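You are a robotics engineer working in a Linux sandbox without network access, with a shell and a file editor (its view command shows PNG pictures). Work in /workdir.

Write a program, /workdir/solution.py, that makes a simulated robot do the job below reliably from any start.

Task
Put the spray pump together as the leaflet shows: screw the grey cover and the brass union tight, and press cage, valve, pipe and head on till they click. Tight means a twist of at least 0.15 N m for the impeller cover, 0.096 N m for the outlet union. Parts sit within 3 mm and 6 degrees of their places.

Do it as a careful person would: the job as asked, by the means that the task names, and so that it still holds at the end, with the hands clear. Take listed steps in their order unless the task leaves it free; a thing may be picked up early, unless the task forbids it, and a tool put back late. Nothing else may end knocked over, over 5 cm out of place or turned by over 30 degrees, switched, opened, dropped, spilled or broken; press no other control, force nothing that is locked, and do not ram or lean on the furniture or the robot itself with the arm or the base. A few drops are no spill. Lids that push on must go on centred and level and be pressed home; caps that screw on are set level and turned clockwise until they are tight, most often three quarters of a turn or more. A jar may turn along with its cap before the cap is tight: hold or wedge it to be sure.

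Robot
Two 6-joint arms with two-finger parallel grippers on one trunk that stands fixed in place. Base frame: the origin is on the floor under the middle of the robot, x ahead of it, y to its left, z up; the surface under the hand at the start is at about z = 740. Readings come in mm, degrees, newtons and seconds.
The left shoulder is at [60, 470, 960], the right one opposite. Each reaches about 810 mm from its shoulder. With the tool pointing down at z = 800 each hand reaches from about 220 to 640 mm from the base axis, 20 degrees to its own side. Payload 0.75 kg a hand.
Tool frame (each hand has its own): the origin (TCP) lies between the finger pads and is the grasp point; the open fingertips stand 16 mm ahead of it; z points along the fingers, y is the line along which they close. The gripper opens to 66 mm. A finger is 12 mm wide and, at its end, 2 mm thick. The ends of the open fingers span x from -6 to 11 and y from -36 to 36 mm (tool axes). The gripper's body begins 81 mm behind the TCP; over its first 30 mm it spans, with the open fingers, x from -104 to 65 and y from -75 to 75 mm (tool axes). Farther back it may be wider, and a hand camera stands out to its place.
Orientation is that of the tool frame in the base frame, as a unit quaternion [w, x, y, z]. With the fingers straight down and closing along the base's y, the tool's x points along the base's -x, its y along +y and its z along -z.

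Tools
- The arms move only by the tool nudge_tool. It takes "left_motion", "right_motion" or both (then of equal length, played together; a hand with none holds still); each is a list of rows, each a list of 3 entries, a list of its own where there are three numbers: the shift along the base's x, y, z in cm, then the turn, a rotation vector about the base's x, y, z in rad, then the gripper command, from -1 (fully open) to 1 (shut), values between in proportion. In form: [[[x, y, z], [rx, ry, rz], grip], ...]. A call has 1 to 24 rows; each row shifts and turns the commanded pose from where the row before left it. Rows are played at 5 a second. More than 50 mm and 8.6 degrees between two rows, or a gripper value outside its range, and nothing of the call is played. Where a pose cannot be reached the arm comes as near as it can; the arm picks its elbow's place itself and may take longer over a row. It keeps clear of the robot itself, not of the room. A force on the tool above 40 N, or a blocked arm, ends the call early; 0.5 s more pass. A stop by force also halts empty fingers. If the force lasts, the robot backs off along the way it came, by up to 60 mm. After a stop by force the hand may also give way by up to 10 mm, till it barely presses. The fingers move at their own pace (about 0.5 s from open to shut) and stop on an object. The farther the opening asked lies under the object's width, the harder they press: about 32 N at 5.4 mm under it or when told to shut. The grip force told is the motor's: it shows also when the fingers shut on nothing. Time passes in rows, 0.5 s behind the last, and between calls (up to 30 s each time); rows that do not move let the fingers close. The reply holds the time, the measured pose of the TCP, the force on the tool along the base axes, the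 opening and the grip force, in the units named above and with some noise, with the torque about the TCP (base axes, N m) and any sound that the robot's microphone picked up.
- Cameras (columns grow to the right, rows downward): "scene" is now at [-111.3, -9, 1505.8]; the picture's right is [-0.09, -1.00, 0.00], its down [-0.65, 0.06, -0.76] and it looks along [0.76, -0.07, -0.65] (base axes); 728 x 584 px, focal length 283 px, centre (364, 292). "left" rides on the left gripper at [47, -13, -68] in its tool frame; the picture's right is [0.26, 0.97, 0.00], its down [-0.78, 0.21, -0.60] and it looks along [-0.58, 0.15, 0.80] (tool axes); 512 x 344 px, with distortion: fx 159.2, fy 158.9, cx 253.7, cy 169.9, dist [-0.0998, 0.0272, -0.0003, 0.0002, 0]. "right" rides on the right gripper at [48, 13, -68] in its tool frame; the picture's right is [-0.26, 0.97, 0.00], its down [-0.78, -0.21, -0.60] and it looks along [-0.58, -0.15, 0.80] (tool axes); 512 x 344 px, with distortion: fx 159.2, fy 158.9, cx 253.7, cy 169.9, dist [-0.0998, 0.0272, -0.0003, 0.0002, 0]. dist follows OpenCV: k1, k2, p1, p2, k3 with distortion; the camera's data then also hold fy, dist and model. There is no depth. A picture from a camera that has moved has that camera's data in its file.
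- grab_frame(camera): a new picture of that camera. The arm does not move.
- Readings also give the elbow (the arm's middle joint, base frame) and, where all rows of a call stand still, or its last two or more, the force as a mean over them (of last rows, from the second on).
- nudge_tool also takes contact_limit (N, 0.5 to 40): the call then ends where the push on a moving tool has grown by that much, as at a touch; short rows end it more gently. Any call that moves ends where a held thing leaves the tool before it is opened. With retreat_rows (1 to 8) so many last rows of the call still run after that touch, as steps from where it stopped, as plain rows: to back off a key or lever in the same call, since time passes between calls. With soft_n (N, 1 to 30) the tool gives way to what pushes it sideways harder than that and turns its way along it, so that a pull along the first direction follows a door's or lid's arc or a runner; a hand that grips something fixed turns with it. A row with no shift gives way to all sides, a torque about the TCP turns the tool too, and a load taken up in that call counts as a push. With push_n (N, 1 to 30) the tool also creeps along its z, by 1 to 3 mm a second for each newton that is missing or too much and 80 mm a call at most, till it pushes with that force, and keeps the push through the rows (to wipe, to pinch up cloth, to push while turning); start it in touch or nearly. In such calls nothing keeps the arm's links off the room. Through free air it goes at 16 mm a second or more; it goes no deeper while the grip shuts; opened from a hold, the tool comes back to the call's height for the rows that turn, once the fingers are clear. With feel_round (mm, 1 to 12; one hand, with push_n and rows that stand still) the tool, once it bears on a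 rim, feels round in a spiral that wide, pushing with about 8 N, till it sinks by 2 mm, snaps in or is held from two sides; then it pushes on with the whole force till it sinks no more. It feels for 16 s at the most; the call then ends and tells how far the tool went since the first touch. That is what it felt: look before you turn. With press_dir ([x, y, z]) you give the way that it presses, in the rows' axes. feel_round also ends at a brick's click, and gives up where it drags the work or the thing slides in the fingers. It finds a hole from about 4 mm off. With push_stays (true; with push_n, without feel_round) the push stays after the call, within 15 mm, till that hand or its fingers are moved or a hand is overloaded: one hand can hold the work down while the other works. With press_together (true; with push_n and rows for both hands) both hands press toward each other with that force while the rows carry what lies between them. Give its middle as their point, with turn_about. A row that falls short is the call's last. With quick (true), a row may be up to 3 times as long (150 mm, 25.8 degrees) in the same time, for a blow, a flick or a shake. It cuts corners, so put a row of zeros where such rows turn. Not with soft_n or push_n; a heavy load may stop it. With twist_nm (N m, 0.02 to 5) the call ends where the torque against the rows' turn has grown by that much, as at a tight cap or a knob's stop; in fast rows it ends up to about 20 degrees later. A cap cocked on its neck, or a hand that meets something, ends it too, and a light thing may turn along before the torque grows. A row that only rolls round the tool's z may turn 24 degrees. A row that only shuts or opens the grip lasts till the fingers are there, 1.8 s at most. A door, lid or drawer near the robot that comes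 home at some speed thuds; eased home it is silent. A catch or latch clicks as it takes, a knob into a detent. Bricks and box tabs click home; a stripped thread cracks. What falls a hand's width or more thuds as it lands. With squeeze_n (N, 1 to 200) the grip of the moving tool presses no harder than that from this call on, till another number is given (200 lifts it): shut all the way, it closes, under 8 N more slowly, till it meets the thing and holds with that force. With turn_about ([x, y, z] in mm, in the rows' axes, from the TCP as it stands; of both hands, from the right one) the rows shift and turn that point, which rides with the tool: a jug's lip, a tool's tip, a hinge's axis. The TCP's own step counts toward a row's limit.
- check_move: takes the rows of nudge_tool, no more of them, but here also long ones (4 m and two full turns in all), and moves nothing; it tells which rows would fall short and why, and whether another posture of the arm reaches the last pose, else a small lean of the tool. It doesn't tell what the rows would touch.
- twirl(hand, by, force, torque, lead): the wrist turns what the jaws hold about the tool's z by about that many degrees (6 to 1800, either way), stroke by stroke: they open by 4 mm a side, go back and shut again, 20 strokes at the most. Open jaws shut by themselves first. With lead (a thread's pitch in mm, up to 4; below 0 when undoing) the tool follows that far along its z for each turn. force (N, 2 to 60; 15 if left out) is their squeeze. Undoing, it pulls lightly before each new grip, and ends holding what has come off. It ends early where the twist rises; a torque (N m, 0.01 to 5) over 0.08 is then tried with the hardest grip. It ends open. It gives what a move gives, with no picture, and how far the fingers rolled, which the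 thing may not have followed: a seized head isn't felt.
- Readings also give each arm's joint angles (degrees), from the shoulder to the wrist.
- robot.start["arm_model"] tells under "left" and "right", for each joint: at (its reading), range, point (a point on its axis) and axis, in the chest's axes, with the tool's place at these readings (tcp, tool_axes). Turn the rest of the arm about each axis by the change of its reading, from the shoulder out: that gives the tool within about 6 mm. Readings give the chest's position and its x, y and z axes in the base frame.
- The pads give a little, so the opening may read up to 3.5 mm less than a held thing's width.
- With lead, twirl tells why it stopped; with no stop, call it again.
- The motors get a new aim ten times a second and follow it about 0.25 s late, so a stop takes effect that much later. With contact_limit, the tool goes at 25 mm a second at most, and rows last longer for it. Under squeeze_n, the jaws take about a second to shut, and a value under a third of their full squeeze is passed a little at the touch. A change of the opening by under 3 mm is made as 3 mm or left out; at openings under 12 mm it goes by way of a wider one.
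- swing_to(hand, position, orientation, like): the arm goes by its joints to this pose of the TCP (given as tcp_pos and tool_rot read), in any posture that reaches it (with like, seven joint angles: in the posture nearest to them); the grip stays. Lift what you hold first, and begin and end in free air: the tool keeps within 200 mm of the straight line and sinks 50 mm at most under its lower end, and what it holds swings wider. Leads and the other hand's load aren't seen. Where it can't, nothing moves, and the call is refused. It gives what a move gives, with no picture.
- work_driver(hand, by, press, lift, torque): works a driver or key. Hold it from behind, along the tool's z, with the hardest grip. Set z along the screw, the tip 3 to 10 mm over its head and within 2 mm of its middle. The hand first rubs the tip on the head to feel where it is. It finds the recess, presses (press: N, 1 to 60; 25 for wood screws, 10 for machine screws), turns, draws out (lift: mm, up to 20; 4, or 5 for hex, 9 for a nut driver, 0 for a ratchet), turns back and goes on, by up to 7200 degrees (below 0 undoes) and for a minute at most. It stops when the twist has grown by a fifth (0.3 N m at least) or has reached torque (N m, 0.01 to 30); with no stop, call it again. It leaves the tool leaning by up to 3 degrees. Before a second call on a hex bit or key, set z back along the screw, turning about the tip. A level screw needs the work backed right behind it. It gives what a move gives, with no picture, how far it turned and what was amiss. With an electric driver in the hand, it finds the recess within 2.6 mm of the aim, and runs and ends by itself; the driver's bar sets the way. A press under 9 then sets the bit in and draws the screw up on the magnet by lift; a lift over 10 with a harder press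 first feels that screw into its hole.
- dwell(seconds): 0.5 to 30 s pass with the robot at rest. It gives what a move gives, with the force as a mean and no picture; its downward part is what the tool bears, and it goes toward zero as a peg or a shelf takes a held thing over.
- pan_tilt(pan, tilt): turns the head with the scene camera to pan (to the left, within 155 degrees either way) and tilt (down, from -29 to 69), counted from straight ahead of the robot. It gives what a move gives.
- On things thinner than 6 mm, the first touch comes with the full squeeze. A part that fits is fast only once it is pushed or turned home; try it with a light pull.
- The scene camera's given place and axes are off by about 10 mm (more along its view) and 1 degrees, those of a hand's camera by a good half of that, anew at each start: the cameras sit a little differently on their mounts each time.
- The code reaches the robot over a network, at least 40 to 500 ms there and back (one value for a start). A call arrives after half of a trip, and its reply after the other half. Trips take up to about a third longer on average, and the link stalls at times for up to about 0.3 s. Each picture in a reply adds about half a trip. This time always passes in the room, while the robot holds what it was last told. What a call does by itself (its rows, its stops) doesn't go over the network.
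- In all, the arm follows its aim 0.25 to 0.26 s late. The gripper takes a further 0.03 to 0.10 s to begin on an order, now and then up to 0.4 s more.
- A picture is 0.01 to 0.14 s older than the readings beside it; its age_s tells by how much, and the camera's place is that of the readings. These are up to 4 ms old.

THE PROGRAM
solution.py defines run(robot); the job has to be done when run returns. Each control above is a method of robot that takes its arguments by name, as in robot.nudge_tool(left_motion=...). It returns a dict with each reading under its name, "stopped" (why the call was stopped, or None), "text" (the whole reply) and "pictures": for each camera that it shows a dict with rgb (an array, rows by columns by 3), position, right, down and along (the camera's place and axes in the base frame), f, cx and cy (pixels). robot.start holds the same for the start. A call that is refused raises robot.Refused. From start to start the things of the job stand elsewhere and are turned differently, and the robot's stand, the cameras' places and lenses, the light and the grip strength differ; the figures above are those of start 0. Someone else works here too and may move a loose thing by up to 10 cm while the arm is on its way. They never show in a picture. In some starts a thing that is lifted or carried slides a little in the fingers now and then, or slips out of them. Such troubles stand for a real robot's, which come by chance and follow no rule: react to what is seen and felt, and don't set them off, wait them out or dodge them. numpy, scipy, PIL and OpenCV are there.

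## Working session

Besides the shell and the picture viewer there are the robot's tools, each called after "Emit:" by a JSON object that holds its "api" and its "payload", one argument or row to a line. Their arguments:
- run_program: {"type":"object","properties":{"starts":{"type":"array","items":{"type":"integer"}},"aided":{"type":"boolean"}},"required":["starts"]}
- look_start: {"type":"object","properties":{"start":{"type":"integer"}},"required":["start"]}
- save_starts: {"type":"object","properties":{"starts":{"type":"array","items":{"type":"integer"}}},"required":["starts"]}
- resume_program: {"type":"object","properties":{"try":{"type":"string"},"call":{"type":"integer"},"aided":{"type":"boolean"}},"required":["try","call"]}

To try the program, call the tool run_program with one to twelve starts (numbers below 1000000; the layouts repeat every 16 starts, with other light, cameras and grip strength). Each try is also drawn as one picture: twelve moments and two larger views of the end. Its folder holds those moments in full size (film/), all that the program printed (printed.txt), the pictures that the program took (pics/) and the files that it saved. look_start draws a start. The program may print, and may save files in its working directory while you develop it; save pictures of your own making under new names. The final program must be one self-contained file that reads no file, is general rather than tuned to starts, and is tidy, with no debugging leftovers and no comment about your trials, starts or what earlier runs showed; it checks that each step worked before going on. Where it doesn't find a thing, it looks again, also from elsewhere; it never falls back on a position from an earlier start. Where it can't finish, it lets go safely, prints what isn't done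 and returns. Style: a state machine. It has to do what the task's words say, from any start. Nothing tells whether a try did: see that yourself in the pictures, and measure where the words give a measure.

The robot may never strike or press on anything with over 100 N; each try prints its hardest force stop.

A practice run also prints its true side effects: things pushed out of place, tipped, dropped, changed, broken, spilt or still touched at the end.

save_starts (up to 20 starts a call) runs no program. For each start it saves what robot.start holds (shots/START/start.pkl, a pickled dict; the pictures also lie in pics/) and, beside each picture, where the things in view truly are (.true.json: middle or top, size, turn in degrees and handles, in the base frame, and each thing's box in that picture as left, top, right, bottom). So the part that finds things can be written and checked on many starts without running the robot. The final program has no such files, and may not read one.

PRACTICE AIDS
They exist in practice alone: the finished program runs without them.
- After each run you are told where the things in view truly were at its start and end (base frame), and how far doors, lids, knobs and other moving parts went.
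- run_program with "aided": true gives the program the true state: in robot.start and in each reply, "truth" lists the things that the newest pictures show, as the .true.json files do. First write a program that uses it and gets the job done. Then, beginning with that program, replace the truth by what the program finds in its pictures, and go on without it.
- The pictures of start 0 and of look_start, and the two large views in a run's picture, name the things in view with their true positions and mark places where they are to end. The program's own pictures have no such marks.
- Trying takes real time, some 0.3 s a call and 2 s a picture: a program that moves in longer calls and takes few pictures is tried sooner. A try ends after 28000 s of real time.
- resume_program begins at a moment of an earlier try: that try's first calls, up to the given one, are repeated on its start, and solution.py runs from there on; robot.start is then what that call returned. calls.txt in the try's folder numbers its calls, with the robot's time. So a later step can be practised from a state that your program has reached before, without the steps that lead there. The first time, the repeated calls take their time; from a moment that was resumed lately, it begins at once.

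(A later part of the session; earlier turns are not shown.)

Emit:
{"api": "run_program", "payload": {
  "starts": [174,175,176,177,178,179,180,181,182,183,184,185]
}}

```text
start 174: the program ran to its end; ended at 2017 s after 1401 calls; force stops 0; side effects: none; picture: runs/089_start174/film.png
truly, at the start (base frame, mm): pump body middle [599.0, -57.0, 771.0], turned 37.0 degrees; impeller middle [550.0, 103.0, 774.0], turned -7.0 degrees; seal ring middle [515.0, 186.0, 763.0], turned -87.0 degrees; coarse filter ring middle [636.0, 88.0, 756.0], turned 77.0 degrees; fine filter ring middle [596.0, 208.0, 755.0], turned 97.0 degrees; impeller cover middle [475.0, 259.0, 769.0], turned 23.0 degrees; filter cage middle [645.0, 295.0, 762.0], turned -111.0 degrees; outlet union middle [550.0, -264.0, 762.0], turned 5.0 degrees; check valve middle [544.0, -302.0, 760.0], turned 98.0 degrees; riser pipe middle [590.0, -219.0, 783.0], turned -91.0 degrees; spray head middle [603.0, -278.0, 764.0], turned 160.0 degrees; folded yellow t-shirt middle [570.0, 776.0, 750.0], turned -91.0 degrees
truly, at the end (base frame, mm): pump body middle [332.0, -14.0, 771.0], turned -92.0 degrees; seal ring middle [332.0, 8.0, 794.0], turned -167.0 degrees; coarse filter ring middle [332.0, 8.0, 815.0], turned -78.0 degrees; fine filter ring middle [332.0, 8.0, 828.0], turned 31.0 degrees; impeller cover middle [332.0, 8.0, 815.0], turned -43.0 degrees; filter cage middle [332.0, 8.0, 824.0], turned 51.0 degrees; outlet union middle [330.0, -57.0, 804.0], turned -73.0 degrees; check valve middle [330.0, -57.0, 829.0], turned -177.0 degrees; riser pipe middle [330.0, -57.0, 871.0], turned -65.0 degrees; spray head middle [330.0, -57.0, 909.0], turned -159.0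 degrees; riser board middle [547.0, -259.0, 750.0], turned -91.0 degrees; filter board middle [556.0, 186.0, 752.0], turned -87.0 degrees
cover: turned by 726 degrees to a twist of 0.47 N m
union: it does not go in
union: turned by 1215 degrees to a twist of 0.38 N m
valve: it does not go in
The pump is put together.

start 175: the program ran to its end; ended at 1749 s after 1107 calls; force stops 0; side effects: none; picture: runs/089_start175/film.png
truly, at the start (base frame, mm): pump body middle [559.0, -48.0, 771.0], turned 131.0 degrees; impeller middle [553.0, 112.0, 774.0], turned 179.0 degrees; seal ring middle [517.0, 186.0, 763.0], turned -90.0 degrees; coarse filter ring middle [622.0, 155.0, 756.0], turned 169.0 degrees; fine filter ring middle [465.0, 90.0, 752.0], turned 20.0 degrees; impeller cover middle [497.0, 320.0, 766.0], turned -139.0 degrees; filter cage middle [605.0, 304.0, 765.0], turned -28.0 degrees; outlet union middle [553.0, -210.0, 762.0], turned 165.0 degrees; check valve middle [468.0, -244.0, 753.0], turned 90.0 degrees; riser pipe middle [591.0, -211.0, 783.0], turned -82.0 degrees; spray head middle [506.0, -289.0, 764.0], turned 56.0 degrees; filter board middle [559.0, 186.0, 752.0], turned -90.0 degrees; riser board middle [559.0, -254.0, 750.0], turned -82.0 degrees
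truly, at the end (base frame, mm): pump body middle [308.0, -1.0, 771.0], turned -86.0 degrees; seal ring middle [307.0, 20.0, 794.0], turned -129.0 degrees; coarse filter ring middle [306.0, 21.0, 815.0], turned 21.0 degrees; fine filter ring middle [306.0, 20.0, 828.0], turned -31.0 degrees; impeller cover middle [306.0, 21.0, 815.0], turned -150.0 degrees; filter cage middle [306.0, 21.0, 824.0], turned -72.0 degrees; outlet union middle [311.0, -44.0, 804.0], turned -97.0 degrees; check valve middle [311.0, -44.0, 829.0], turned -74.0 degrees; riser pipe middle [311.0, -44.0, 871.0], turned -46.0 degrees; spray head middle [311.0, -44.0, 909.0], turned 87.0 degrees; riser board middle [553.0, -257.0, 750.0], turned -81.0 degrees; filter board middle [559.0, 182.0, 752.0], turned -90.0 degrees
cover: turned by 742 degrees to a twist of 0.53 N m
union: turned by 1090 degrees to a twist of 0.38 N m
The pump is put together.

start 176: the program ran to its end; ended at 1636 s after 1020 calls; force stops 0; side effects: none; picture: runs/089_start176/film.png
truly, at the start (base frame, mm): pump body middle [536.0, -64.0, 771.0], turned 121.0 degrees; impeller middle [560.0, 102.0, 774.0], turned 70.0 degrees; seal ring middle [527.0, 204.0, 763.0], turned -88.0 degrees; coarse filter ring middle [634.0, 140.0, 756.0], turned -131.0 degrees; fine filter ring middle [611.0, 206.0, 755.0], turned -88.0 degrees; impeller cover middle [500.0, 301.0, 769.0], turned 106.0 degrees; filter cage middle [627.0, 303.0, 765.0], turned 150.0 degrees; outlet union middle [509.0, -301.0, 763.0], turned 124.0 degrees; check valve middle [522.0, -140.0, 751.0], turned 80.0 degrees; riser pipe middle [598.0, -219.0, 783.0], turned -96.0 degrees; spray head middle [579.0, -268.0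, 764.0], turned -51.0 degrees; riser board middle [557.0, -253.0, 750.0], turned -96.0 degrees; filter board middle [569.0, 205.0, 752.0], turned -88.0 degrees; pump leaflet middle [802.0, -137.0, 873.0], turned -83.0 degrees
truly, at the end (base frame, mm): pump body middle [314.0, -7.0, 771.0], turned -99.0 degrees; seal ring middle [318.0, 14.0, 794.0], turned -150.0 degrees; coarse filter ring middle [317.0, 14.0, 815.0], turned 124.0 degrees; fine filter ring middle [317.0, 14.0, 828.0], turned -137.0 degrees; impeller cover middle [317.0, 15.0, 815.0], turned 35.0 degrees; filter cage middle [317.0, 15.0, 824.0], turned 86.0 degrees; outlet union middle [307.0, -50.0, 804.0], turned -137.0 degrees; check valve middle [307.0, -49.0, 829.0], turned -30.0 degrees; riser pipe middle [308.0, -49.0, 871.0], turned -67.0 degrees; spray head middle [308.0, -48.0, 909.0], turned -11.0 degrees; riser board middle [556.0, -255.0, 750.0], turned -95.0 degrees; filter board middle [567.0, 202.0, 752.0], turned -89.0 degrees
cover: turned by 729 degrees to a twist of 0.53 N m
union: turned by 1103 degrees to a twist of 0.38 N m
The pump is put together.

start 177: the program ran to its end; ended at 2002 s after 1230 calls; force stops 1, the hardest at 40 N; side effects: none; picture: runs/089_start177/film.png
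truly, at the start (base frame, mm): pump body middle [547.0, -74.0, 771.0], turned -175.0 degrees; impeller middle [515.0, 83.0, 774.0], turned 177.0 degrees; seal ring middle [523.0, 199.0, 763.0], turned -94.0 degrees; coarse filter ring middle [650.0, 70.0, 753.0], turned 165.0 degrees; fine filter ring middle [634.0, 195.0, 755.0], turned 24.0 degrees; impeller cover middle [540.0, 310.0, 769.0], turned 59.0 degrees; filter cage middle [625.0, 272.0, 765.0], turned -77.0 degrees; outlet union middle [535.0, -162.0, 753.0], turned 172.0 degrees; check valve middle [510.0, -345.0, 751.0], turned -75.0 degrees; riser pipe middle [597.0, -211.0, 783.0], turned -90.0 degrees; spray head middle [562.0, -307.0, 764.0], turned -83.0 degrees; riser board middle [559.0, -249.0, 750.0], turned -90.0 degrees; filter board middle [565.0, 196.0, 752.0], turned -94.0 degrees; pump leaflet middle [788.0, -72.0, 873.0], turned -90.0 degrees
truly, at the end (base frame, mm): pump body middle [305.0, -1.0, 771.0], turned -87.0 degrees; impeller cover middle [304.0, 21.0, 815.0], turned 82.0 degrees; filter cage middle [304.0, 21.0, 824.0], turned -126.0 degrees; outlet union middle [308.0, -44.0, 804.0], turned -149.0 degrees; check valve middle [308.0, -44.0, 829.0], turned 14.0 degrees; riser pipe middle [308.0, -43.0, 871.0], turned -61.0 degrees; spray head middle [308.0, -43.0, 909.0], turned -45.0 degrees; riser board middle [558.0, -248.0, 750.0], turned -90.0 degrees; filter board middle [564.0, 195.0, 752.0], turned -94.0 degrees
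cover: turned by 735 degrees to a twist of 0.59 N m
union: turned by 1150 degrees to a twist of 0.36 N m
The pump is put together.

start 178: the program ran to its end; ended at 522 s after 189 calls; force stops 0; side effects: none; picture: runs/089_start178/film.png
truly, at the start (base frame, mm): pump body middle [534.0, -98.0, 771.0], turned -13.0 degrees; impeller middle [450.0, 46.0, 754.0], turned -44.0 degrees; seal ring middle [517.0, 186.0, 763.0], turned -90.0 degrees; coarse filter ring middle [590.0, 167.0, 756.0], turned 61.0 degrees; fine filter ring middle [462.0, 111.0, 752.0], turned 84.0 degrees; impeller cover middle [466.0, 287.0, 767.0], turned 172.0 degrees; filter cage middle [583.0, 266.0, 765.0], turned 172.0 degrees; outlet union middle [502.0, -255.0, 762.0], turned -158.0 degrees; check valve middle [493.0, -316.0, 760.0], turned -91.0 degrees; riser pipe middle [591.0, -215.0, 783.0], turned -87.0 degrees; spray head middle [591.0, -318.0, 764.0], turned 89.0 degrees; riser board middle [555.0, -255.0, 750.0], turned -87.0 degrees; filter board middle [559.0, 186.0, 752.0], turned -90.0 degrees
truly, at the end (base frame, mm): pump body middle [241.0, -31.0, 772.0], turned -43.0 degrees; impeller middle [450.0, 46.0, 754.0], turned -44.0 degrees; seal ring middle [517.0, 186.0, 763.0], turned -90.0 degrees; coarse filter ring middle [590.0, 167.0, 756.0], turned 61.0 degrees; fine filter ring middle [462.0, 111.0, 752.0], turned 84.0 degrees; impeller cover middle [466.0, 287.0, 767.0], turned 172.0 degrees; filter cage middle [583.0, 266.0, 765.0], turned 172.0 degrees; outlet union middle [502.0, -255.0, 762.0], turned -158.0 degrees; check valve middle [493.0, -316.0, 760.0], turned -91.0 degrees; riser pipe middle [591.0, -215.0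, 783.0], turned -87.0 degrees; spray head middle [591.0, -318.0, 764.0], turned 89.0 degrees; riser board middle [555.0, -255.0, 750.0], turned -87.0 degrees; filter board middle [559.0, 186.0, 752.0], turned -90.0 degrees
body: the right arm was stopped (stopped in row 18 (right hand): the held thing left the tool; the commanded pose is now the measured one)
Not done: impeller, seal, cover, blue ring, white ring, cage, union, valve, pipe, head

start 179: the program ran to its end; ended at 1806 s after 1139 calls; force stops 0; side effects: none; picture: runs/089_start179/film.png
truly, at the start (base frame, mm): pump body middle [593.0, -45.0, 771.0], turned 16.0 degrees; impeller middle [481.0, 110.0, 774.0], turned -2.0 degrees; seal ring middle [517.0, 186.0, 763.0], turned -90.0 degrees; coarse filter ring middle [592.0, 68.0, 756.0], turned -97.0 degrees; fine filter ring middle [579.0, 202.0, 755.0], turned 101.0 degrees; impeller cover middle [517.0, 269.0, 769.0], turned -90.0 degrees; filter cage middle [596.0, 285.0, 765.0], turned -59.0 degrees; outlet union middle [547.0, -190.0, 762.0], turned 162.0 degrees; check valve middle [498.0, -337.0, 753.0], turned 158.0 degrees; riser pipe middle [597.0, -211.0, 783.0], turned -90.0 degrees; spray head middle [557.0, -314.0, 764.0], turned 59.0 degrees; riser board middle [559.0, -249.0, 750.0], turned -90.0 degrees; folded yellow t-shirt middle [570.0, 776.0, 750.0], turned -91.0 degrees
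truly, at the end (base frame, mm): pump body middle [317.0, -2.0, 771.0], turned -83.0 degrees; seal ring middle [315.0, 20.0, 794.0], turned -144.0 degrees; coarse filter ring middle [314.0, 19.0, 815.0], turned -88.0 degrees; fine filter ring middle [314.0, 19.0, 828.0], turned 81.0 degrees; impeller cover middle [314.0, 20.0, 815.0], turned -155.0 degrees; filter cage middle [314.0, 20.0, 824.0], turned -103.0 degrees; outlet union middle [322.0, -45.0, 804.0], turned 54.0 degrees; check valve middle [322.0, -45.0, 829.0], turned -106.0 degrees; riser pipe middle [322.0, -46.0, 871.0], turned -67.0 degrees; spray head middle [322.0, -46.0, 909.0], turned 70.0 degrees; riser board middle [558.0, -250.0, 750.0], turned -90.0 degrees; filter board middle [559.0, 184.0, 752.0], turned -90.0 degrees
cover: turned by 744 degrees to a twist of 0.54 N m
union: a pose is out of reach
union: the fingers do not close on it
union: turned by 1116 degrees to a twist of 0.43 N m
The pump is put together.

start 180: the program ran to its end; ended at 1650 s after 988 calls; force stops 0; side effects: none; picture: runs/089_start180/film.png
truly, at the start (base frame, mm): pump body middle [550.0, -69.0, 771.0], turned 30.0 degrees; impeller middle [507.0, 121.0, 774.0], turned -96.0 degrees; seal ring middle [515.0, 201.0, 763.0], turned -96.0 degrees; coarse filter ring middle [590.0, 112.0, 756.0], turned -96.0 degrees; fine filter ring middle [582.0, 199.0, 755.0], turned -105.0 degrees; impeller cover middle [531.0, 312.0, 769.0], turned 16.0 degrees; filter cage middle [642.0, 265.0, 765.0], turned 49.0 degrees; outlet union middle [549.0, -229.0, 762.0], turned 88.0 degrees; check valve middle [412.0, -280.0, 751.0], turned -8.0 degrees; riser pipe middle [590.0, -194.0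, 783.0], turned -89.0 degrees; spray head middle [622.0, -296.0, 764.0], turned -9.0 degrees; riser board middle [552.0, -232.0, 750.0], turned -89.0 degrees; folded yellow t-shirt middle [570.0, 776.0, 750.0], turned -91.0 degrees
truly, at the end (base frame, mm): pump body middle [318.0, -9.0, 771.0], turned -91.0 degrees; seal ring middle [317.0, 13.0, 794.0], turned -140.0 degrees; coarse filter ring middle [318.0, 13.0, 815.0], turned 126.0 degrees; fine filter ring middle [317.0, 13.0, 828.0], turned -139.0 degrees; impeller cover middle [318.0, 13.0, 815.0], turned -26.0 degrees; filter cage middle [318.0, 13.0, 824.0], turned 0.0 degrees; outlet union middle [317.0, -52.0, 804.0], turned -128.0 degrees; check valve middle [317.0, -52.0, 829.0], turned -122.0 degrees; riser pipe middle [318.0, -51.0, 871.0], turned -40.0 degrees; spray head middle [318.0, -51.0, 909.0], turned 31.0 degrees; riser board middle [553.0, -231.0, 750.0], turned -89.0 degrees; filter board middle [557.0, 195.0, 752.0], turned -96.0 degrees
cover: turned by 726 degrees to a twist of 0.57 N m
union: turned by 1098 degrees to a twist of 0.38 N m
The pump is put together.

start 181: the program ran to its end; ended at 2563 s after 1448 calls; force stops 0; side effects: none; picture: runs/089_start181/film.png
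truly, at the start (base frame, mm): pump body middle [601.0, -80.0, 771.0], turned -21.0 degrees; impeller middle [546.0, 102.0, 774.0], turned -60.0 degrees; seal ring middle [517.0, 186.0, 763.0], turned -90.0 degrees; coarse filter ring middle [592.0, 169.0, 756.0], turned -82.0 degrees; fine filter ring middle [475.0, 100.0, 755.0], turned -81.0 degrees; impeller cover middle [517.0, 269.0, 769.0], turned -90.0 degrees; filter cage middle [614.0, 287.0, 765.0], turned 110.0 degrees; outlet union middle [641.0, -219.0, 753.0], turned -144.0 degrees; check valve middle [564.0, -266.0, 760.0], turned -54.0 degrees; riser pipe middle [592.0, -220.0, 783.0], turned -87.0 degrees; spray head middle [572.0, -318.0, 764.0], turned -84.0 degrees; folded yellow t-shirt middle [570.0, 776.0, 750.0], turned -91.0 degrees; riser board middle [556.0, -260.0, 750.0], turned -87.0 degrees
truly, at the end (base frame, mm): pump body middle [321.0, -12.0, 771.0], turned -101.0 degrees; impeller cover middle [325.0, 10.0, 815.0], turned -161.0 degrees; filter cage middle [325.0, 10.0, 824.0], turned 50.0 degrees; outlet union middle [312.0, -54.0, 804.0], turned -43.0 degrees; check valve middle [312.0, -54.0, 829.0], turned -29.0 degrees; riser pipe middle [312.0, -54.0, 871.0], turned -54.0 degrees; spray head middle [312.0, -54.0, 909.0], turned -45.0 degrees; riser board middle [549.0, -268.0, 750.0], turned -87.0 degrees; filter board middle [559.0, 185.0, 752.0], turned -90.0 degrees
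cover: turned by 733 degrees to a twist of 0.44 N m
union: something is in the fingers' way
union: something is in the fingers' way
union: something is in the fingers' way
union: something is in the fingers' way
union: something is in the fingers' way
union: something is in the fingers' way
union: something is in the fingers' way
union: turned by 1092 degrees to a twist of 0.35 N m
valve: something is in the fingers' way
valve: something is in the fingers' way
pipe: it is not to be seen at its seat
The pump is put together.

start 182: the program ran to its end; ended at 3309 s after 1573 calls; force stops 0; side effects: none; picture: runs/089_start182/film.png
truly, at the start (base frame, mm): pump body middle [525.0, -106.0, 771.0], turned 170.0 degrees; impeller middle [465.0, 91.0, 765.0], turned 176.0 degrees; seal ring middle [517.0, 186.0, 763.0], turned -90.0 degrees; coarse filter ring middle [573.0, 91.0, 756.0], turned -132.0 degrees; fine filter ring middle [622.0, 160.0, 755.0], turned 80.0 degrees; impeller cover middle [517.0, 269.0, 769.0], turned -90.0 degrees; filter cage middle [601.0, 269.0, 765.0], turned -90.0 degrees; outlet union middle [568.0, -203.0, 762.0], turned -3.0 degrees; check valve middle [552.0, -263.0, 760.0], turned 13.0 degrees; riser pipe middle [603.0, -214.0, 783.0], turned -93.0 degrees; spray head middle [720.0, -198.0, 755.0], turned 107.0 degrees; filter board middle [559.0, 186.0, 752.0], turned -90.0 degrees; riser board middle [563.0, -250.0, 750.0], turned -93.0 degrees
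truly, at the end (base frame, mm): pump body middle [305.0, 5.0, 771.0], turned -97.0 degrees; seal ring middle [308.0, 27.0, 794.0], turned -152.0 degrees; impeller cover middle [308.0, 27.0, 815.0], turned -129.0 degrees; filter cage middle [308.0, 27.0, 824.0], turned -156.0 degrees; outlet union middle [299.0, -38.0, 804.0], turned 137.0 degrees; check valve middle [299.0, -38.0, 829.0], turned -67.0 degrees; riser pipe middle [299.0, -38.0, 871.0], turned -66.0 degrees; spray head middle [188.0, 19.0, 754.0], turned 11.0 degrees; riser board middle [559.0, -250.0, 750.0], turned -92.0 degrees; filter board middle [557.0, 185.0, 752.0], turned -90.0 degrees
cover: turned by 734 degrees to a twist of 0.43 N m
union: turned by 1096 degrees to a twist of 0.30 N m
head: the right arm was stopped (stopped in row 6 (right hand): the held thing left the tool; the commanded pose is now the measured one)
head: the right arm was stopped (stopped in row 20 (right hand): the held thing left the tool; the commanded pose is now the measured one)
head: the right arm was stopped (stopped in row 10 (right hand): the held thing left the tool; the commanded pose is now the measured one)
head: it is not to be seen at its seat
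head: the right arm was stopped (out of reach)
head: the right arm was stopped (out of reach)
head: there is no way to take it
head: it is not to be seen at its seat
head: it is not to be seen at its seat
Not done: head

start 183: the program ran to its end; ended at 1818 s after 1010 calls; force stops 0; side effects: none; picture: runs/089_start183/film.png
truly, at the start (base frame, mm): pump body middle [509.0, -32.0, 771.0], turned 136.0 degrees; impeller middle [485.0, 84.0, 774.0], turned -166.0 degrees; seal ring middle [516.0, 181.0, 763.0], turned -92.0 degrees; coarse filter ring middle [639.0, 80.0, 756.0], turned 136.0 degrees; fine filter ring middle [600.0, 178.0, 755.0], turned -92.0 degrees; impeller cover middle [508.0, 258.0, 769.0], turned -88.0 degrees; filter cage middle [625.0, 290.0, 765.0], turned 6.0 degrees; outlet union middle [499.0, -187.0, 762.0], turned -162.0 degrees; check valve middle [509.0, -246.0, 760.0], turned 44.0 degrees; riser pipe middle [607.0, -217.0, 783.0], turned -98.0 degrees; spray head middle [570.0, -268.0, 764.0], turned -9.0 degrees; filter board middle [558.0, 179.0, 752.0], turned -92.0 degrees
truly, at the end (base frame, mm): pump body middle [320.0, -5.0, 771.0], turned -97.0 degrees; seal ring middle [323.0, 18.0, 794.0], turned -162.0 degrees; coarse filter ring middle [322.0, 17.0, 815.0], turned -6.0 degrees; fine filter ring middle [322.0, 17.0, 828.0], turned 76.0 degrees; impeller cover middle [322.0, 17.0, 815.0], turned -127.0 degrees; filter cage middle [322.0, 17.0, 824.0], turned -52.0 degrees; outlet union middle [315.0, -47.0, 804.0], turned -122.0 degrees; check valve middle [315.0, -47.0, 829.0], turned 68.0 degrees; riser pipe middle [315.0, -48.0, 871.0], turned -68.0 degrees; spray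 head middle [315.0, -48.0, 909.0], turned 21.0 degrees; riser board middle [564.0, -250.0, 750.0], turned -97.0 degrees; filter board middle [558.0, 178.0, 752.0], turned -91.0 degrees
cover: turned by 739 degrees to a twist of 0.47 N m
white ring: it is no longer where it was
union: turned by 1121 degrees to a twist of 0.36 N m
valve: the right arm was stopped (stopped in row 20 (right hand): the held thing left the tool; the commanded pose is now the measured one)
The pump is put together.

start 184: the program ran to its end; ended at 1940 s after 1149 calls; force stops 0; side effects: none; picture: runs/089_start184/film.png
truly, at the start (base frame, mm): pump body middle [594.0, -25.0, 771.0], turned -9.0 degrees; impeller middle [486.0, 113.0, 774.0], turned 138.0 degrees; seal ring middle [515.0, 197.0, 763.0], turned -87.0 degrees; coarse filter ring middle [639.0, 135.0, 756.0], turned 51.0 degrees; fine filter ring middle [629.0, 207.0, 755.0], turned -86.0 degrees; impeller cover middle [528.0, 302.0, 769.0], turned 89.0 degrees; filter cage middle [630.0, 295.0, 765.0], turned -161.0 degrees; outlet union middle [498.0, -261.0, 762.0], turned 96.0 degrees; check valve middle [536.0, -143.0, 751.0], turned -105.0 degrees; riser pipe middle [597.0, -211.0, 783.0], turned -90.0 degrees; spray head middle [567.0, -306.0, 764.0], turned -61.0 degrees; filter board middle [557.0, 199.0, 752.0], turned -87.0 degrees
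truly, at the end (base frame, mm): pump body middle [313.0, -2.0, 771.0], turned -89.0 degrees; seal ring middle [313.0, 20.0, 794.0], turned -139.0 degrees; coarse filter ring middle [312.0, 19.0, 815.0], turned -78.0 degrees; fine filter ring middle [312.0, 19.0, 828.0], turned -134.0 degrees; impeller cover middle [312.0, 20.0, 815.0], turned 30.0 degrees; filter cage middle [312.0, 20.0, 824.0], turned 141.0 degrees; outlet union middle [314.0, -45.0, 804.0], turned -131.0 degrees; check valve middle [314.0, -45.0, 829.0], turned 177.0 degrees; riser pipe middle [314.0, -45.0, 871.0], turned -59.0 degrees; spray head middle [314.0, -45.0, 909.0], turned -61.0 degrees; riser board middle [557.0, -249.0, 750.0], turned -89.0 degrees; filter board middle [557.0, 196.0, 752.0], turned -87.0 degrees
cover: turned by 730 degrees to a twist of 0.44 N m
union: turned by 1097 degrees to a twist of 0.34 N m
The pump is put together.

start 185: the program ran to its end; ended at 2076 s after 1221 calls; force stops 0; side effects: none; picture: runs/089_start185/film.png
truly, at the start (base frame, mm): pump body middle [525.0, -53.0, 771.0], turned 122.0 degrees; impeller middle [503.0, 116.0, 774.0], turned -96.0 degrees; seal ring middle [511.0, 195.0, 763.0], turned -96.0 degrees; coarse filter ring middle [637.0, 111.0, 754.0], turned -110.0 degrees; fine filter ring middle [576.0, 187.0, 755.0], turned 38.0 degrees; impeller cover middle [479.0, 281.0, 769.0], turned -169.0 degrees; filter cage middle [637.0, 315.0, 761.0], turned -110.0 degrees; outlet union middle [502.0, -252.0, 762.0], turned -136.0 degrees; check valve middle [615.0, -303.0, 760.0], turned -3.0 degrees; riser pipe middle [606.0, -234.0, 783.0], turned -106.0 degrees; spray head middle [561.0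, -302.0, 764.0], turned 112.0 degrees; filter board middle [553.0, 191.0, 752.0], turned -96.0 degrees; riser board middle [559.0, -261.0, 750.0], turned -106.0 degrees
truly, at the end (base frame, mm): pump body middle [321.0, -15.0, 771.0], turned -99.0 degrees; seal ring middle [324.0, 7.0, 794.0], turned -155.0 degrees; coarse filter ring middle [324.0, 6.0, 815.0], turned -46.0 degrees; fine filter ring middle [323.0, 6.0, 828.0], turned -2.0 degrees; impeller cover middle [324.0, 7.0, 815.0], turned 141.0 degrees; filter cage middle [324.0, 7.0, 824.0], turned 167.0 degrees; outlet union middle [314.0, -58.0, 804.0], turned -155.0 degrees; check valve middle [314.0, -58.0, 829.0], turned -46.0 degrees; riser pipe middle [314.0, -57.0, 871.0], turned -67.0 degrees; spray head middle [315.0, -57.0, 909.0], turned 152.0 degrees; riser board middle [558.0, -261.0, 750.0], turned -105.0 degrees; filter board middle [551.0, 190.0, 752.0], turned -96.0 degrees
cover: turned by 731 degrees to a twist of 0.62 N m
union: it does not go in
union: turned by 1095 degrees to a twist of 0.35 N m
The pump is put together.
```

```bash
cd /workdir; awk '$1>=40 {printf "%s:%.0f%s ", $1,$2-p,substr($4,1,1)} {p=$2}' runs/089_start178/calls.txt; echo; ls runs/089_start178/pics/*.png | wc -l
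```

```text
40:2n 41:2n 42:1n 43:2n 44:2n 45:1n 46:1n 47:1n 48:0g 49:2n 50:0g 51:3n 52:0g 53:5n 54:1s 55:2n 56:1n 57:2n 58:3n 59:0g 60:8n 61:0g 62:8n 63:2n 64:0g 65:5n 66:0g 67:7n 68:0g 69:7n 70:0g 71:22n 72:0g 73:10n 74:0g 75:5n 76:0g 77:6n 78:0g 79:7n 80:4n 81:0g 82:6n 83:0g 84:8n 85:3n 86:0g 87:4n 88:0g 89:6n 90:3n 91:0g 92:4n 93:0g 94:7n 95:3n 96:0g 97:6n 98:0g 99:7n 100:0g 101:3n 102:0g 103:5n 104:3n 105:0g 106:6n 107:0g 108:8n 109:0g 110:3n 111:0g 112:5n 113:2n 114:0g 115:4n 116:0g 117:4n 118:2n 119:0g 120:4n 121:0g 122:5n 123:3n 124:0g 125:4n 126:0g 127:5n 128:3n 129:0g 130:6n 131:0g 132:7n 133:0g 134:4n 135:0g 136:6n 137:0g 138:6n 139:0g 140:8n 141:4n 142:0g 143:7n 144:2n 145:2n 146:0g 147:4n 148:0g 149:4n 150:2n 151:0g 152:4n 153:0g 154:4n 155:2n 156:0g 157:6n 158:0g 159:6n 160:3n 161:0g 162:5n 163:0g 164:7n 165:0g 166:3n 167:0g 168:3n 169:2n 170:0g 171:4n 172:0g 173:4n 174:0g 175:3n 176:0g 177:3n 178:2n 179:0g 180:4n 181:0g 182:6n 183:2n 184:0g 185:6n 186:1n 187:0g 188:2n 189:5n 
77
```

View /workdir/runs/089_start178/film.png

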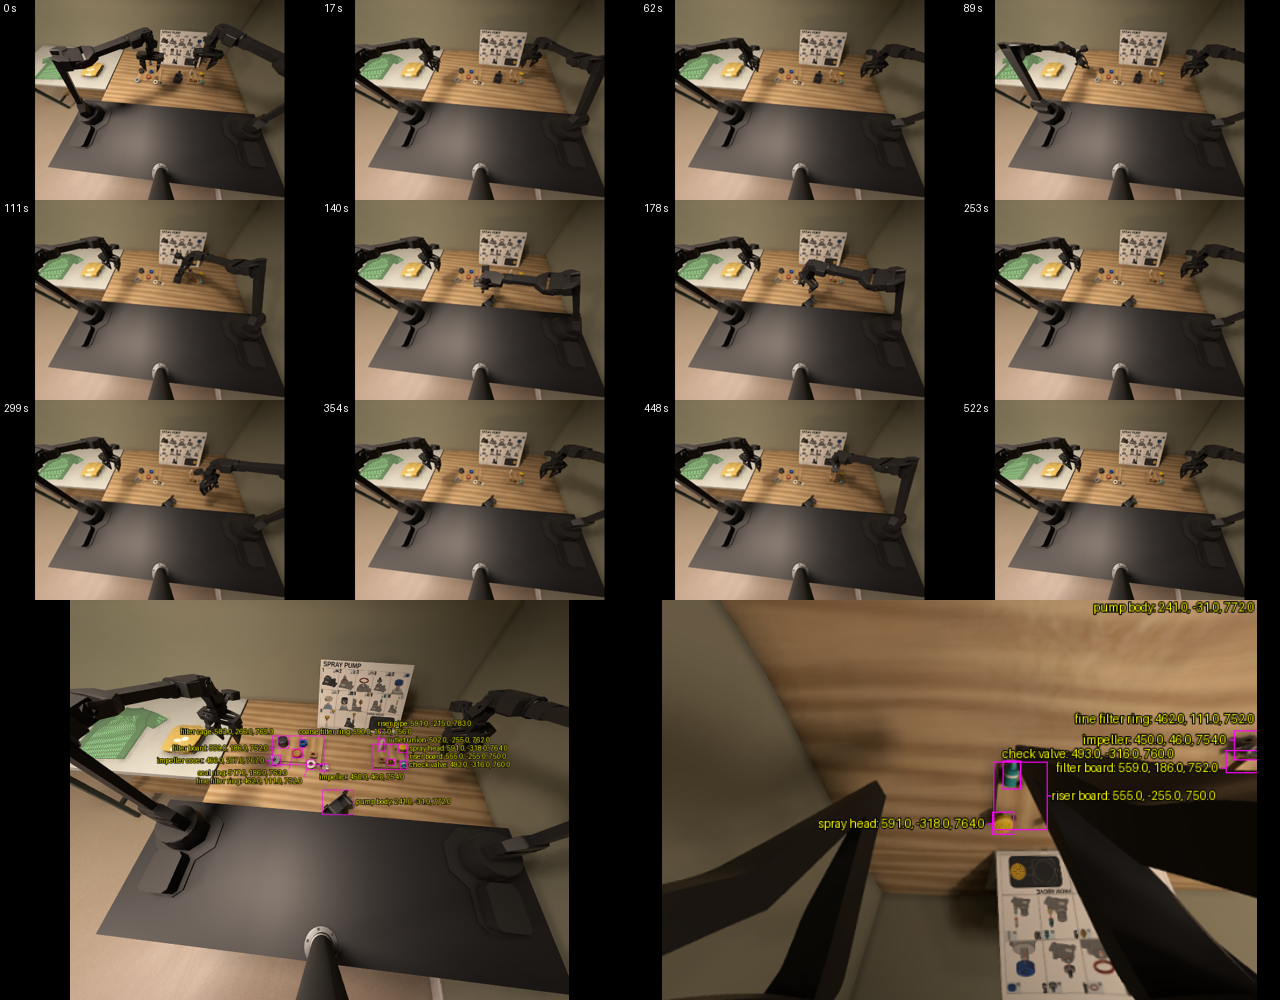

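```bash
cd /workdir && cat src/e_x_find.py && sed -n 45,292p src/e_world.py
```

```text
# ------------------------------------------------------------------ finding loose parts

Guess = namedtuple("Guess", "merit pose")
DISC = np.array([spot for spot in itertools.product(np.linspace(-1, 1, 27), repeat=2) if norm(spot) < 1])


def attitudes(part):
    """The ways in which a loose part may be turned."""
    if part.name == "body":
        return [rot_z(yaw) for yaw in range(0, 360, 12)]
    tilts = (0, 20, 45, 90) if "ring" in part.name or part.name == "seal" else (0, 20, 40, 60, 75, 90, 110, 130, 155, 180)
    return [rot_z(heading) @ rot_y(tilt) for tilt in tilts
            for heading in np.linspace(0, 360, max(1, round(18 * math.sin(math.radians(tilt)))), endpoint=False)]


def oddness(part, R):
    """A handicap for a tilt at which the part needs something to lean on, and a smaller one for not being upright."""
    tilt = angle_between(R[:, 2], UP)
    return min(0.25, min(abs(tilt - rest) for rest in part.rests) / 160) + 0.1 * (abs(tilt - part.rests[0]) > 40)


def wrong_end(picture, part, M):
    """From 0 to 1, how much the cage's end that faces the camera belies its pose: only the closed end is plain."""
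    for height, sign in ((0, -1), (31, 1)) if part.name == "cage" else ():
        pixels = picture.pixels(apply(M, np.c_[23 * DISC, np.full(len(DISC), height)]))
        free = sample(picture.free, pixels) > 0.99
        if sign * unit(inverse(M)[:3, 3] - height * UP)[2] > 0.3 and free.sum() > 100:
            (x, y), light = DISC[free].T, sample(picture.light, pixels)[free]
            shading = np.c_[np.ones(len(x)), x, y, x * x, x * y, y * y]
            darkest = np.percentile(shading @ np.linalg.lstsq(shading, light, rcond=None)[0] - light, 97)
            return np.clip(0.5 + sign * (darkest - 0.3) / 0.08, 0, 1)
    return 0.0


def is_over(body, point):
    return body.found and norm((point - body.middle)[:2]) < 70


def judge(picture, camera, part, T, shift, turn, body):
    """Fits a part, guessed at T, to a picture and rates the result by its edges, its colour and how it rests."""
    if part.name != "body" and angle_between(T[:3, 2], UP) < 5:
        turn = 2
    fit = picture.fit(part.solids, inverse(camera) @ T, part.doubt([shift, shift, max(shift, 4)], turn, T))
    is_printed = T[0, 3] > LEAFLET and picture.likeness(picture.wood, part.solids, fit.pose)[1] < 0.45
    if fit.size < 12 or is_printed:
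        return Guess(0.0, T)
    inside, around, shade = picture.likeness(picture.stain(part.tint), part.solids, fit.pose)
    T = camera @ fit.pose
    lowest = apply(T, part.rims)[:, 2].min()
    afloat = max(0, TABLE - 3 - lowest, lowest - 3 - (BOSS if part.name == "seal" else BOARD))
    if is_over(body, T[:3, 3]):
        afloat = min(afloat, max(0, abs(lowest - DECK - 3) - 10))
    merit = fit.agreement + inside - around - max(0, abs(shade - part.shade) - 0.45) - oddness(part, T[:3, :3]) - afloat / 25
    return Guess(merit - 0.4 * wrong_end(picture, part, fit.pose), T)


def spot(picture, camera, part, body, taken):
    """Guesses at where a picture shows a loose part, the best first. The taken parts are accounted for already."""
    stain = picture.stain(part.tint) * picture.free
    eye, to_camera, half, guesses = camera[:3, 3], inverse(camera), UP * part.height / 2, []
    for other in (other for other in taken if other.tint == part.tint):
        mask, corner = picture.silhouette(other.solids, to_camera @ other.pose)
        stain[window(grown(mask, 2), -corner, stain.shape) > 0] = 0
    blobs = cv2.morphologyEx(((stain > 0.5) & picture.table).astype(np.uint8), cv2.MORPH_OPEN, np.ones((2, 2), np.uint8))
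    floors = {"body": [TABLE], "seal": [TABLE + 4, BOSS]}.get(part.name, [TABLE + 5])

    def resting(R, floor, pixel):
        ray = camera[:3, :3] @ picture.rays(pixel)[0]
        height = floor - ((part.rims - half) @ R[2]).min()
        return pose(R, eye + ray * (height - eye[2]) / min(ray[2], -0.05) - R @ half)

    for *corner, width, height, area in cv2.connectedComponentsWithStats(grown(blobs, 1))[2][1:]:
        box = np.array([width, height])
        pixel = corner + box / 2
        M = to_camera @ resting(np.eye(3), BOARD, pixel)
        if area < 50 or M[2, 3] < 50 or not 0.2 < area / max(picture.silhouette(part.solids, M)[0].sum(), 1) < 6:
            continue
        rough, chosen = [], []
        decks = [DECK] * (part.tint != body.tint and is_over(body, resting(np.eye(3), DECK, pixel)[:3, 3]))
        for R, floor in itertools.product(attitudes(part), floors + decks):
            cover, shift = picture.slide(stain, part.solids, to_camera @ resting(R, floor, pixel), box)
            rough.append(Guess(cover - oddness(part, R) / 2, resting(R, floor, pixel + shift)))
        upright = rough[:len(floors)] if part.rests[0] == 0 else []
        for merit, T in upright + sorted(rough, key=lambda guess: -guess.merit):
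            if merit > 0.2 and len(chosen) < 8 and all(differ(part, T, U) for U in chosen):
                chosen.append(T)
        guesses += [judge(picture, camera, part, T, 2.5, 9, body) for T in chosen]
    if part.name == "cage" and guesses:
        best = max(guesses, key=lambda guess: guess.merit).pose
        guesses.append(judge(picture, camera, part, best @ pose(rot_y(180), 2 * half), 2.5, 9, body))
    return sorted(guesses, key=lambda guess: -guess.merit)


def differ(part, T, U):
    """Whether two poses of a part are not the same but for a small turn."""
    axis, half = 0 if part.name == "body" else 2, UP * part.height / 2
    return angle_between(T[:3, axis], U[:3, axis]) > 17 or norm(apply(T, half) - apply(U, half)) > 12
    @property
    def middle(self):
        return self.point(self.height / 2)

    @property
    def tilt(self):
        return angle_between(self.axis, UP)

    def distance(self, points, T):
        """How far points lie from the part when it is at pose T."""
        own = apply(inverse(T), points)
        return min(solid.distance(own).min() for solid in self.solids)

    def doubt(self, shift, turn, T):
        """The spread of the part at pose T along the room's axes and about its middle. The body stays level."""
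        if self.name == "body":
            turn = np.minimum(turn, [0.5, 0.5, 180])
        return doubt(shift, turn, T[:3, :3].T, UP * self.height / 2)


class World:
    """A Kalman filter over the arms' joint errors, the cameras' mounts and the places of the parts."""

    STEADY_ERROR = np.array([2.2, 2.0, 2.0, 3.8, 3.0, 3.0])
    PASSING_ERROR = np.array([0.07, 0.07, 0.09, 0.15, 0.15, 0.15])

    def __init__(self, robot):
        self.robot, readings = robot, dict(robot.start)
        self.arms = [Arm(robot, side, readings) for side in ("left", "right")]
        slots = (slice(k, k + 6) for k in itertools.count(0, 6))
        self.slots = {arm: (next(slots), next(slots), next(slots)) for arm in self.arms}
        self.parts = {name: Part(name, next(slots)) for name in SHAPES}
        self.body, self.size = self.parts["body"], next(slots).start
        self.cov = np.zeros((self.size, self.size))
        self.passing = {arm: np.zeros(6) for arm in self.arms}
        self.last_look = {arm: arm.q for arm in self.arms}
        for arm, (steady, passing, mount) in self.slots.items():
            self.cov[steady, steady] = np.diag(self.STEADY_ERROR ** 2)
            self.cov[passing, passing] = np.diag(self.PASSING_ERROR ** 2)
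            self.cov[mount, mount] = doubt([4, 4, 10], 0.45)
            # The joints' errors tilt the tool by degrees, but at the fingertips they cancel to within a few mm.
            J = np.zeros((3, self.size))
            J[:, steady] = arm.jacobian(WORKING_POSTURE)[:3] * math.radians(1000)
            self.correct(J, np.eye(3) / 4 ** 2, np.zeros(3))

    def known(self):
        """The parts that have a place, be it only the one where they were last."""
        return [part for part in self.parts.values() if part.local is not None]

    def missing(self):
        return [part for part in self.parts.values() if not part.found]

    def held(self, arm):
        return next((part for part in self.known() if part.holder is arm), None)

    # the filter

    def sensitivity(self, thing):
        """How the twist of a tool or a part, in its own frame, follows the filter's state."""
        J = np.zeros((6, self.size))
        if isinstance(thing, Arm):
            steady, passing, _ = self.slots[thing]
            per_degree = thing.jacobian(thing.q) * np.repeat([1000, 1], 3)[:, None] * math.radians(1)
            J[:, steady] = J[:, passing] = adjoint(pose(thing.pose[:3, :3].T)) @ per_degree
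        elif thing is not None:
            J = adjoint(inverse(thing.local)) @ self.sensitivity(thing.holder)
            J[:, thing.slot] += np.eye(6)
        return J

    def as_seen(self, arm, thing):
        """A tool's or a part's pose in the camera's frame, and how its twist there follows the filter's state."""
        camera = adjoint(inverse(arm.mount)) @ self.sensitivity(arm)
        camera[:, self.slots[arm][2]] += np.eye(6)
        M = inverse(arm.camera) @ thing.pose
        return M, self.sensitivity(thing) - adjoint(inverse(M)) @ camera

    def correct(self, J, information, pull):
        gain = self.cov @ J.T @ np.linalg.inv(np.eye(len(J)) + information @ J @ self.cov @ J.T)
        change = gain @ pull
        self.cov -= gain @ information @ J @ self.cov
        self.cov = (self.cov + self.cov.T) / 2
        for arm, (steady, passing, mount) in self.slots.items():
            arm.offset = arm.offset + change[steady] + change[passing]
            self.passing[arm] += change[passing]
            arm.mount = arm.mount @ from_twist(change[mount])
        for part in self.known():
            part.local = part.local @ from_twist(change[part.slot])

    def assume(self, part, point, direction, value, spread):
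        """Takes in that a point of a part (or, for None, its axis) has about this value along a direction of its holder."""
        own = direction @ part.local[:3, :3]
        J = np.zeros((1, self.size))
        J[0, part.slot] = np.r_[0, 0, 0, np.cross(UP, own)] if point is None else np.r_[own, np.cross(point, own)]
        now = direction @ (part.local[:3, 2] if point is None else apply(part.local, point))
        self.correct(J, np.eye(1) / spread ** 2, np.array([value - now]) / spread ** 2)

    def put(self, part, T, spread, holder=None):
        """Starts a part's estimate afresh."""
        part.holder, part.local = holder, T if holder is None else inverse(holder.pose) @ T
        part.found, part.guesses = True, []
        self.cov[part.slot] = self.cov[:, part.slot] = 0
        self.cov[part.slot, part.slot] = spread

    def loosen(self, part, shift, turn):
        """Allows that a part has moved by about so much along and about the room's axes."""
        self.cov[part.slot, part.slot] += part.doubt(shift, turn, part.pose)

    def hand_over(self, part, holder):
        local = part.pose if holder is None else inverse(holder.pose) @ part.pose
        F = np.eye(self.size)
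        F[part.slot] = self.sensitivity(part) - adjoint(inverse(local)) @ self.sensitivity(holder)
        self.cov = F @ self.cov @ F.T
        part.holder, part.local = holder, local

    def forget(self, part):
        if part.holder is not None:
            self.hand_over(part, None)
        part.found, part.guesses = False, []

    def rest(self, part):
        """Takes in that a loose part rests on the table or a board, and that it stands or lies level if it nearly does."""
        is_body = part is self.body
        if part.tilt < 8:
            for direction in np.eye(3)[:2]:
                self.assume(part, None, direction, 0, math.radians(0.2 if is_body else 2))
        elif abs(part.tilt - 90) < 8 and 90 in part.rests:
            self.assume(part, None, UP, 0, math.radians(4))
        lowest = np.zeros(3) if part.tilt < 8 else part.rims[(part.rims @ part.local[2, :3]).argmin()]
        floor, spread = (TABLE, 0.3) if is_body else (BOSS, 10) if part.name == "seal" else (TABLE + 5, 5)
        if is_body or apply(part.local, lowest)[2] < DECK - 15:
            self.assume(part, lowest, UP, floor, spread)

    # pictures

    def snap(self, arm, blank=True):
        """Takes a picture. The passing part of the joints' errors fades with the way that the arm has come."""
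        reply = self.robot.grab_frame(camera=arm.side)
        shot = reply["pictures"][arm.side]
        picture = Picture(shot)
        axes = Rotation.from_matrix(np.c_[shot["right"], shot["down"], shot["along"]]).as_matrix()
        arm.note(pose(axes, shot["position"]) @ inverse(arm.told_mount))
        arm.listen(reply)
        passing, kept = self.slots[arm][1], 0.9 * math.exp(-norm(arm.q - self.last_look[arm]) / 25)
        self.cov[passing] *= kept
        self.cov[:, passing] *= kept
        self.cov[passing, passing] += np.diag(self.PASSING_ERROR ** 2) * (1 - kept ** 2)
        arm.offset = arm.offset - (1 - kept) * self.passing[arm]
        self.passing[arm] *= kept
        self.last_look[arm] = arm.q
        if blank:
            picture.blank([apply(inverse(arm.mount), hull) for side in (-1, 1) for hull in Finger(side, arm.gap).hulls])
            picture.balance(arm.camera)
        return picture

    def see_fingers(self, arm):
        """Finds how the camera sits on its mount from where the fingers show."""
        picture = self.snap(arm, blank=False)
        M, J = self.as_seen(arm, arm)
        fit = picture.fit([Finger(side, arm.gap) for side in (-1, 1)], M, J @ self.cov @ J.T)
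        if fit.agreement > 0.7:
            self.correct(J, 0.3 * fit.information, 0.3 * fit.pull)
        return fit.agreement > 0.7

    def screens(self, arm, part):
        """The parts that may hide the given one, posed in the camera's frame."""
        to_camera = inverse(arm.camera)
        return [(other.solids, to_camera @ other.pose) for other in self.known() if other.found and other is not part]

    def rating(self, picture, part, fit):
        """How well a fit shows the part: above 0.65 if its edges agree, or half agree and its colour is there."""
        if fit.size < 12 or fit.agreement < 0.33:
            return 0.0
        share = picture.likeness(picture.stain(part.tint), part.solids, fit.pose)[0]
        return fit.agreement + max(0.1, 0.5 * share) if part.done or share >= part.least_share else 0.0

    def see(self, arm, picture, part, doubted=False):
        """Improves the estimates with a part's outline, if the picture shows it where it is believed to be.

        A doubted part is taken to have shifted if it fits clearly better a little way off. Of any other part, a
        short piece of outline is trusted only close to where it was expected.
        """
        M, J = self.as_seen(arm, part)
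        spread, screens = J @ self.cov @ J.T, self.screens(arm, part)
        fit = picture.fit(part.solids, M, spread, screens)
        if doubted and fit.agreement < 0.8:
            slip = part.doubt([3, 3, 0.3] if part is self.body and part.holder is None else 2.5, 6, part.pose)
            wider = picture.fit(part.solids, M, spread + slip, screens)
            if wider.agreement > max(0.62, fit.agreement + 0.16) and wider.size > max(20, 0.8 * fit.size):
                self.cov[part.slot, part.slot] += slip
                fit = wider
        good = fit.surprise < (5 if doubted else min(5, fit.size / 14)) and self.rating(picture, part, fit) > 0.65
        if good:
            self.correct(J, fit.information, fit.pull)
        return good

    def adopt(self, arm, picture, part, T, holder=None):
        """Starts a part's estimate from a pose at which a picture shows it."""
        self.put(part, T, part.doubt(20 if holder is None else 3, 6, T), holder)
        M, J = self.as_seen(arm, part)
        fit = picture.fit(part.solids, M, part.doubt(2, 3, T), self.screens(arm, part), np.zeros(6))
        self.correct(J, fit.information, fit.pull)
        if holder is None:
            self.rest(part)

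    def refind(self, arm, picture, part, poses, shift, turn):
        """Tries poses for a part that is not quite where it was believed, and keeps the best if it fits."""
        to_camera, screens = inverse(arm.camera), self.screens(arm, part)
        fits = [picture.fit(part.solids, to_camera @ T, part.doubt(shift, turn, T), screens) for T in poses]
        best = max(fits, key=lambda fit: self.rating(picture, part, fit) - 0.02 * fit.surprise)
        good = self.rating(picture, part, best) > 0.8
        if good:
            self.adopt(arm, picture, part, arm.camera @ best.pose, part.holder)
        return good

    def weigh(self, arm, part, poses):
        """Takes a picture and rates how well it shows a part about each of these poses."""
        picture, to_camera, screens = self.snap(arm), inverse(arm.camera), self.screens(arm, part)
        fits = [picture.fit(part.solids, to_camera @ T, part.doubt(3.5, 7, T), screens) for T in poses]
        self.see(arm, picture, part, doubted=True)
        return np.array([self.rating(picture, part, fit) for fit in fits])

    def rethink(self, part, T):
        self.put(part, T, part.doubt(6, 8, T), part.holder)

    def is_possible(self, part, T):
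        """Whether a part may be at a pose: about within an arm's reach, and not ruled out."""
        middle = apply(T, UP * part.height / 2)
        return (min(norm((middle - arm.shoulder)[:2]) for arm in self.arms) < REACH
                and sum(norm(middle - place) < 25 for place in part.dead_ends) < 3)

    def hunt(self, arm, picture, seen):
        """Looks for the missing parts. A guess counts once a second picture bears it out."""
        borne_out, seen = [], list(seen)
        for part in self.missing():
            for first in part.guesses:
                second = judge(picture, arm.camera, part, first.pose, 5, 4, self.body)
                if min(first.merit, second.merit) > 0.8 and first.merit + second.merit > 2.1:
                    borne_out.append((first.merit + second.merit, part, inverse(arm.camera) @ second.pose))
        for _, part, M in sorted(borne_out, key=lambda entry: -entry[0]):
            T = arm.camera @ M
            core = apply(T, part.rims).mean(0, keepdims=True)
            rivals = [other for other in seen if other is not self.body or part.tint == other.tint]
            if not part.found and all(norm(other.middle - core) > 14 and other.distance(core, other.pose) > 2 for other in rivals):
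                self.adopt(arm, picture, part, T)
                seen.append(part)
        for part in self.missing():
            fresh = [guess for guess in spot(picture, arm.camera, part, self.body, seen) if guess.merit > 0.8]
            part.guesses = [guess for guess in fresh if self.is_possible(part, guess.pose)][:8] + part.guesses[:4]
```

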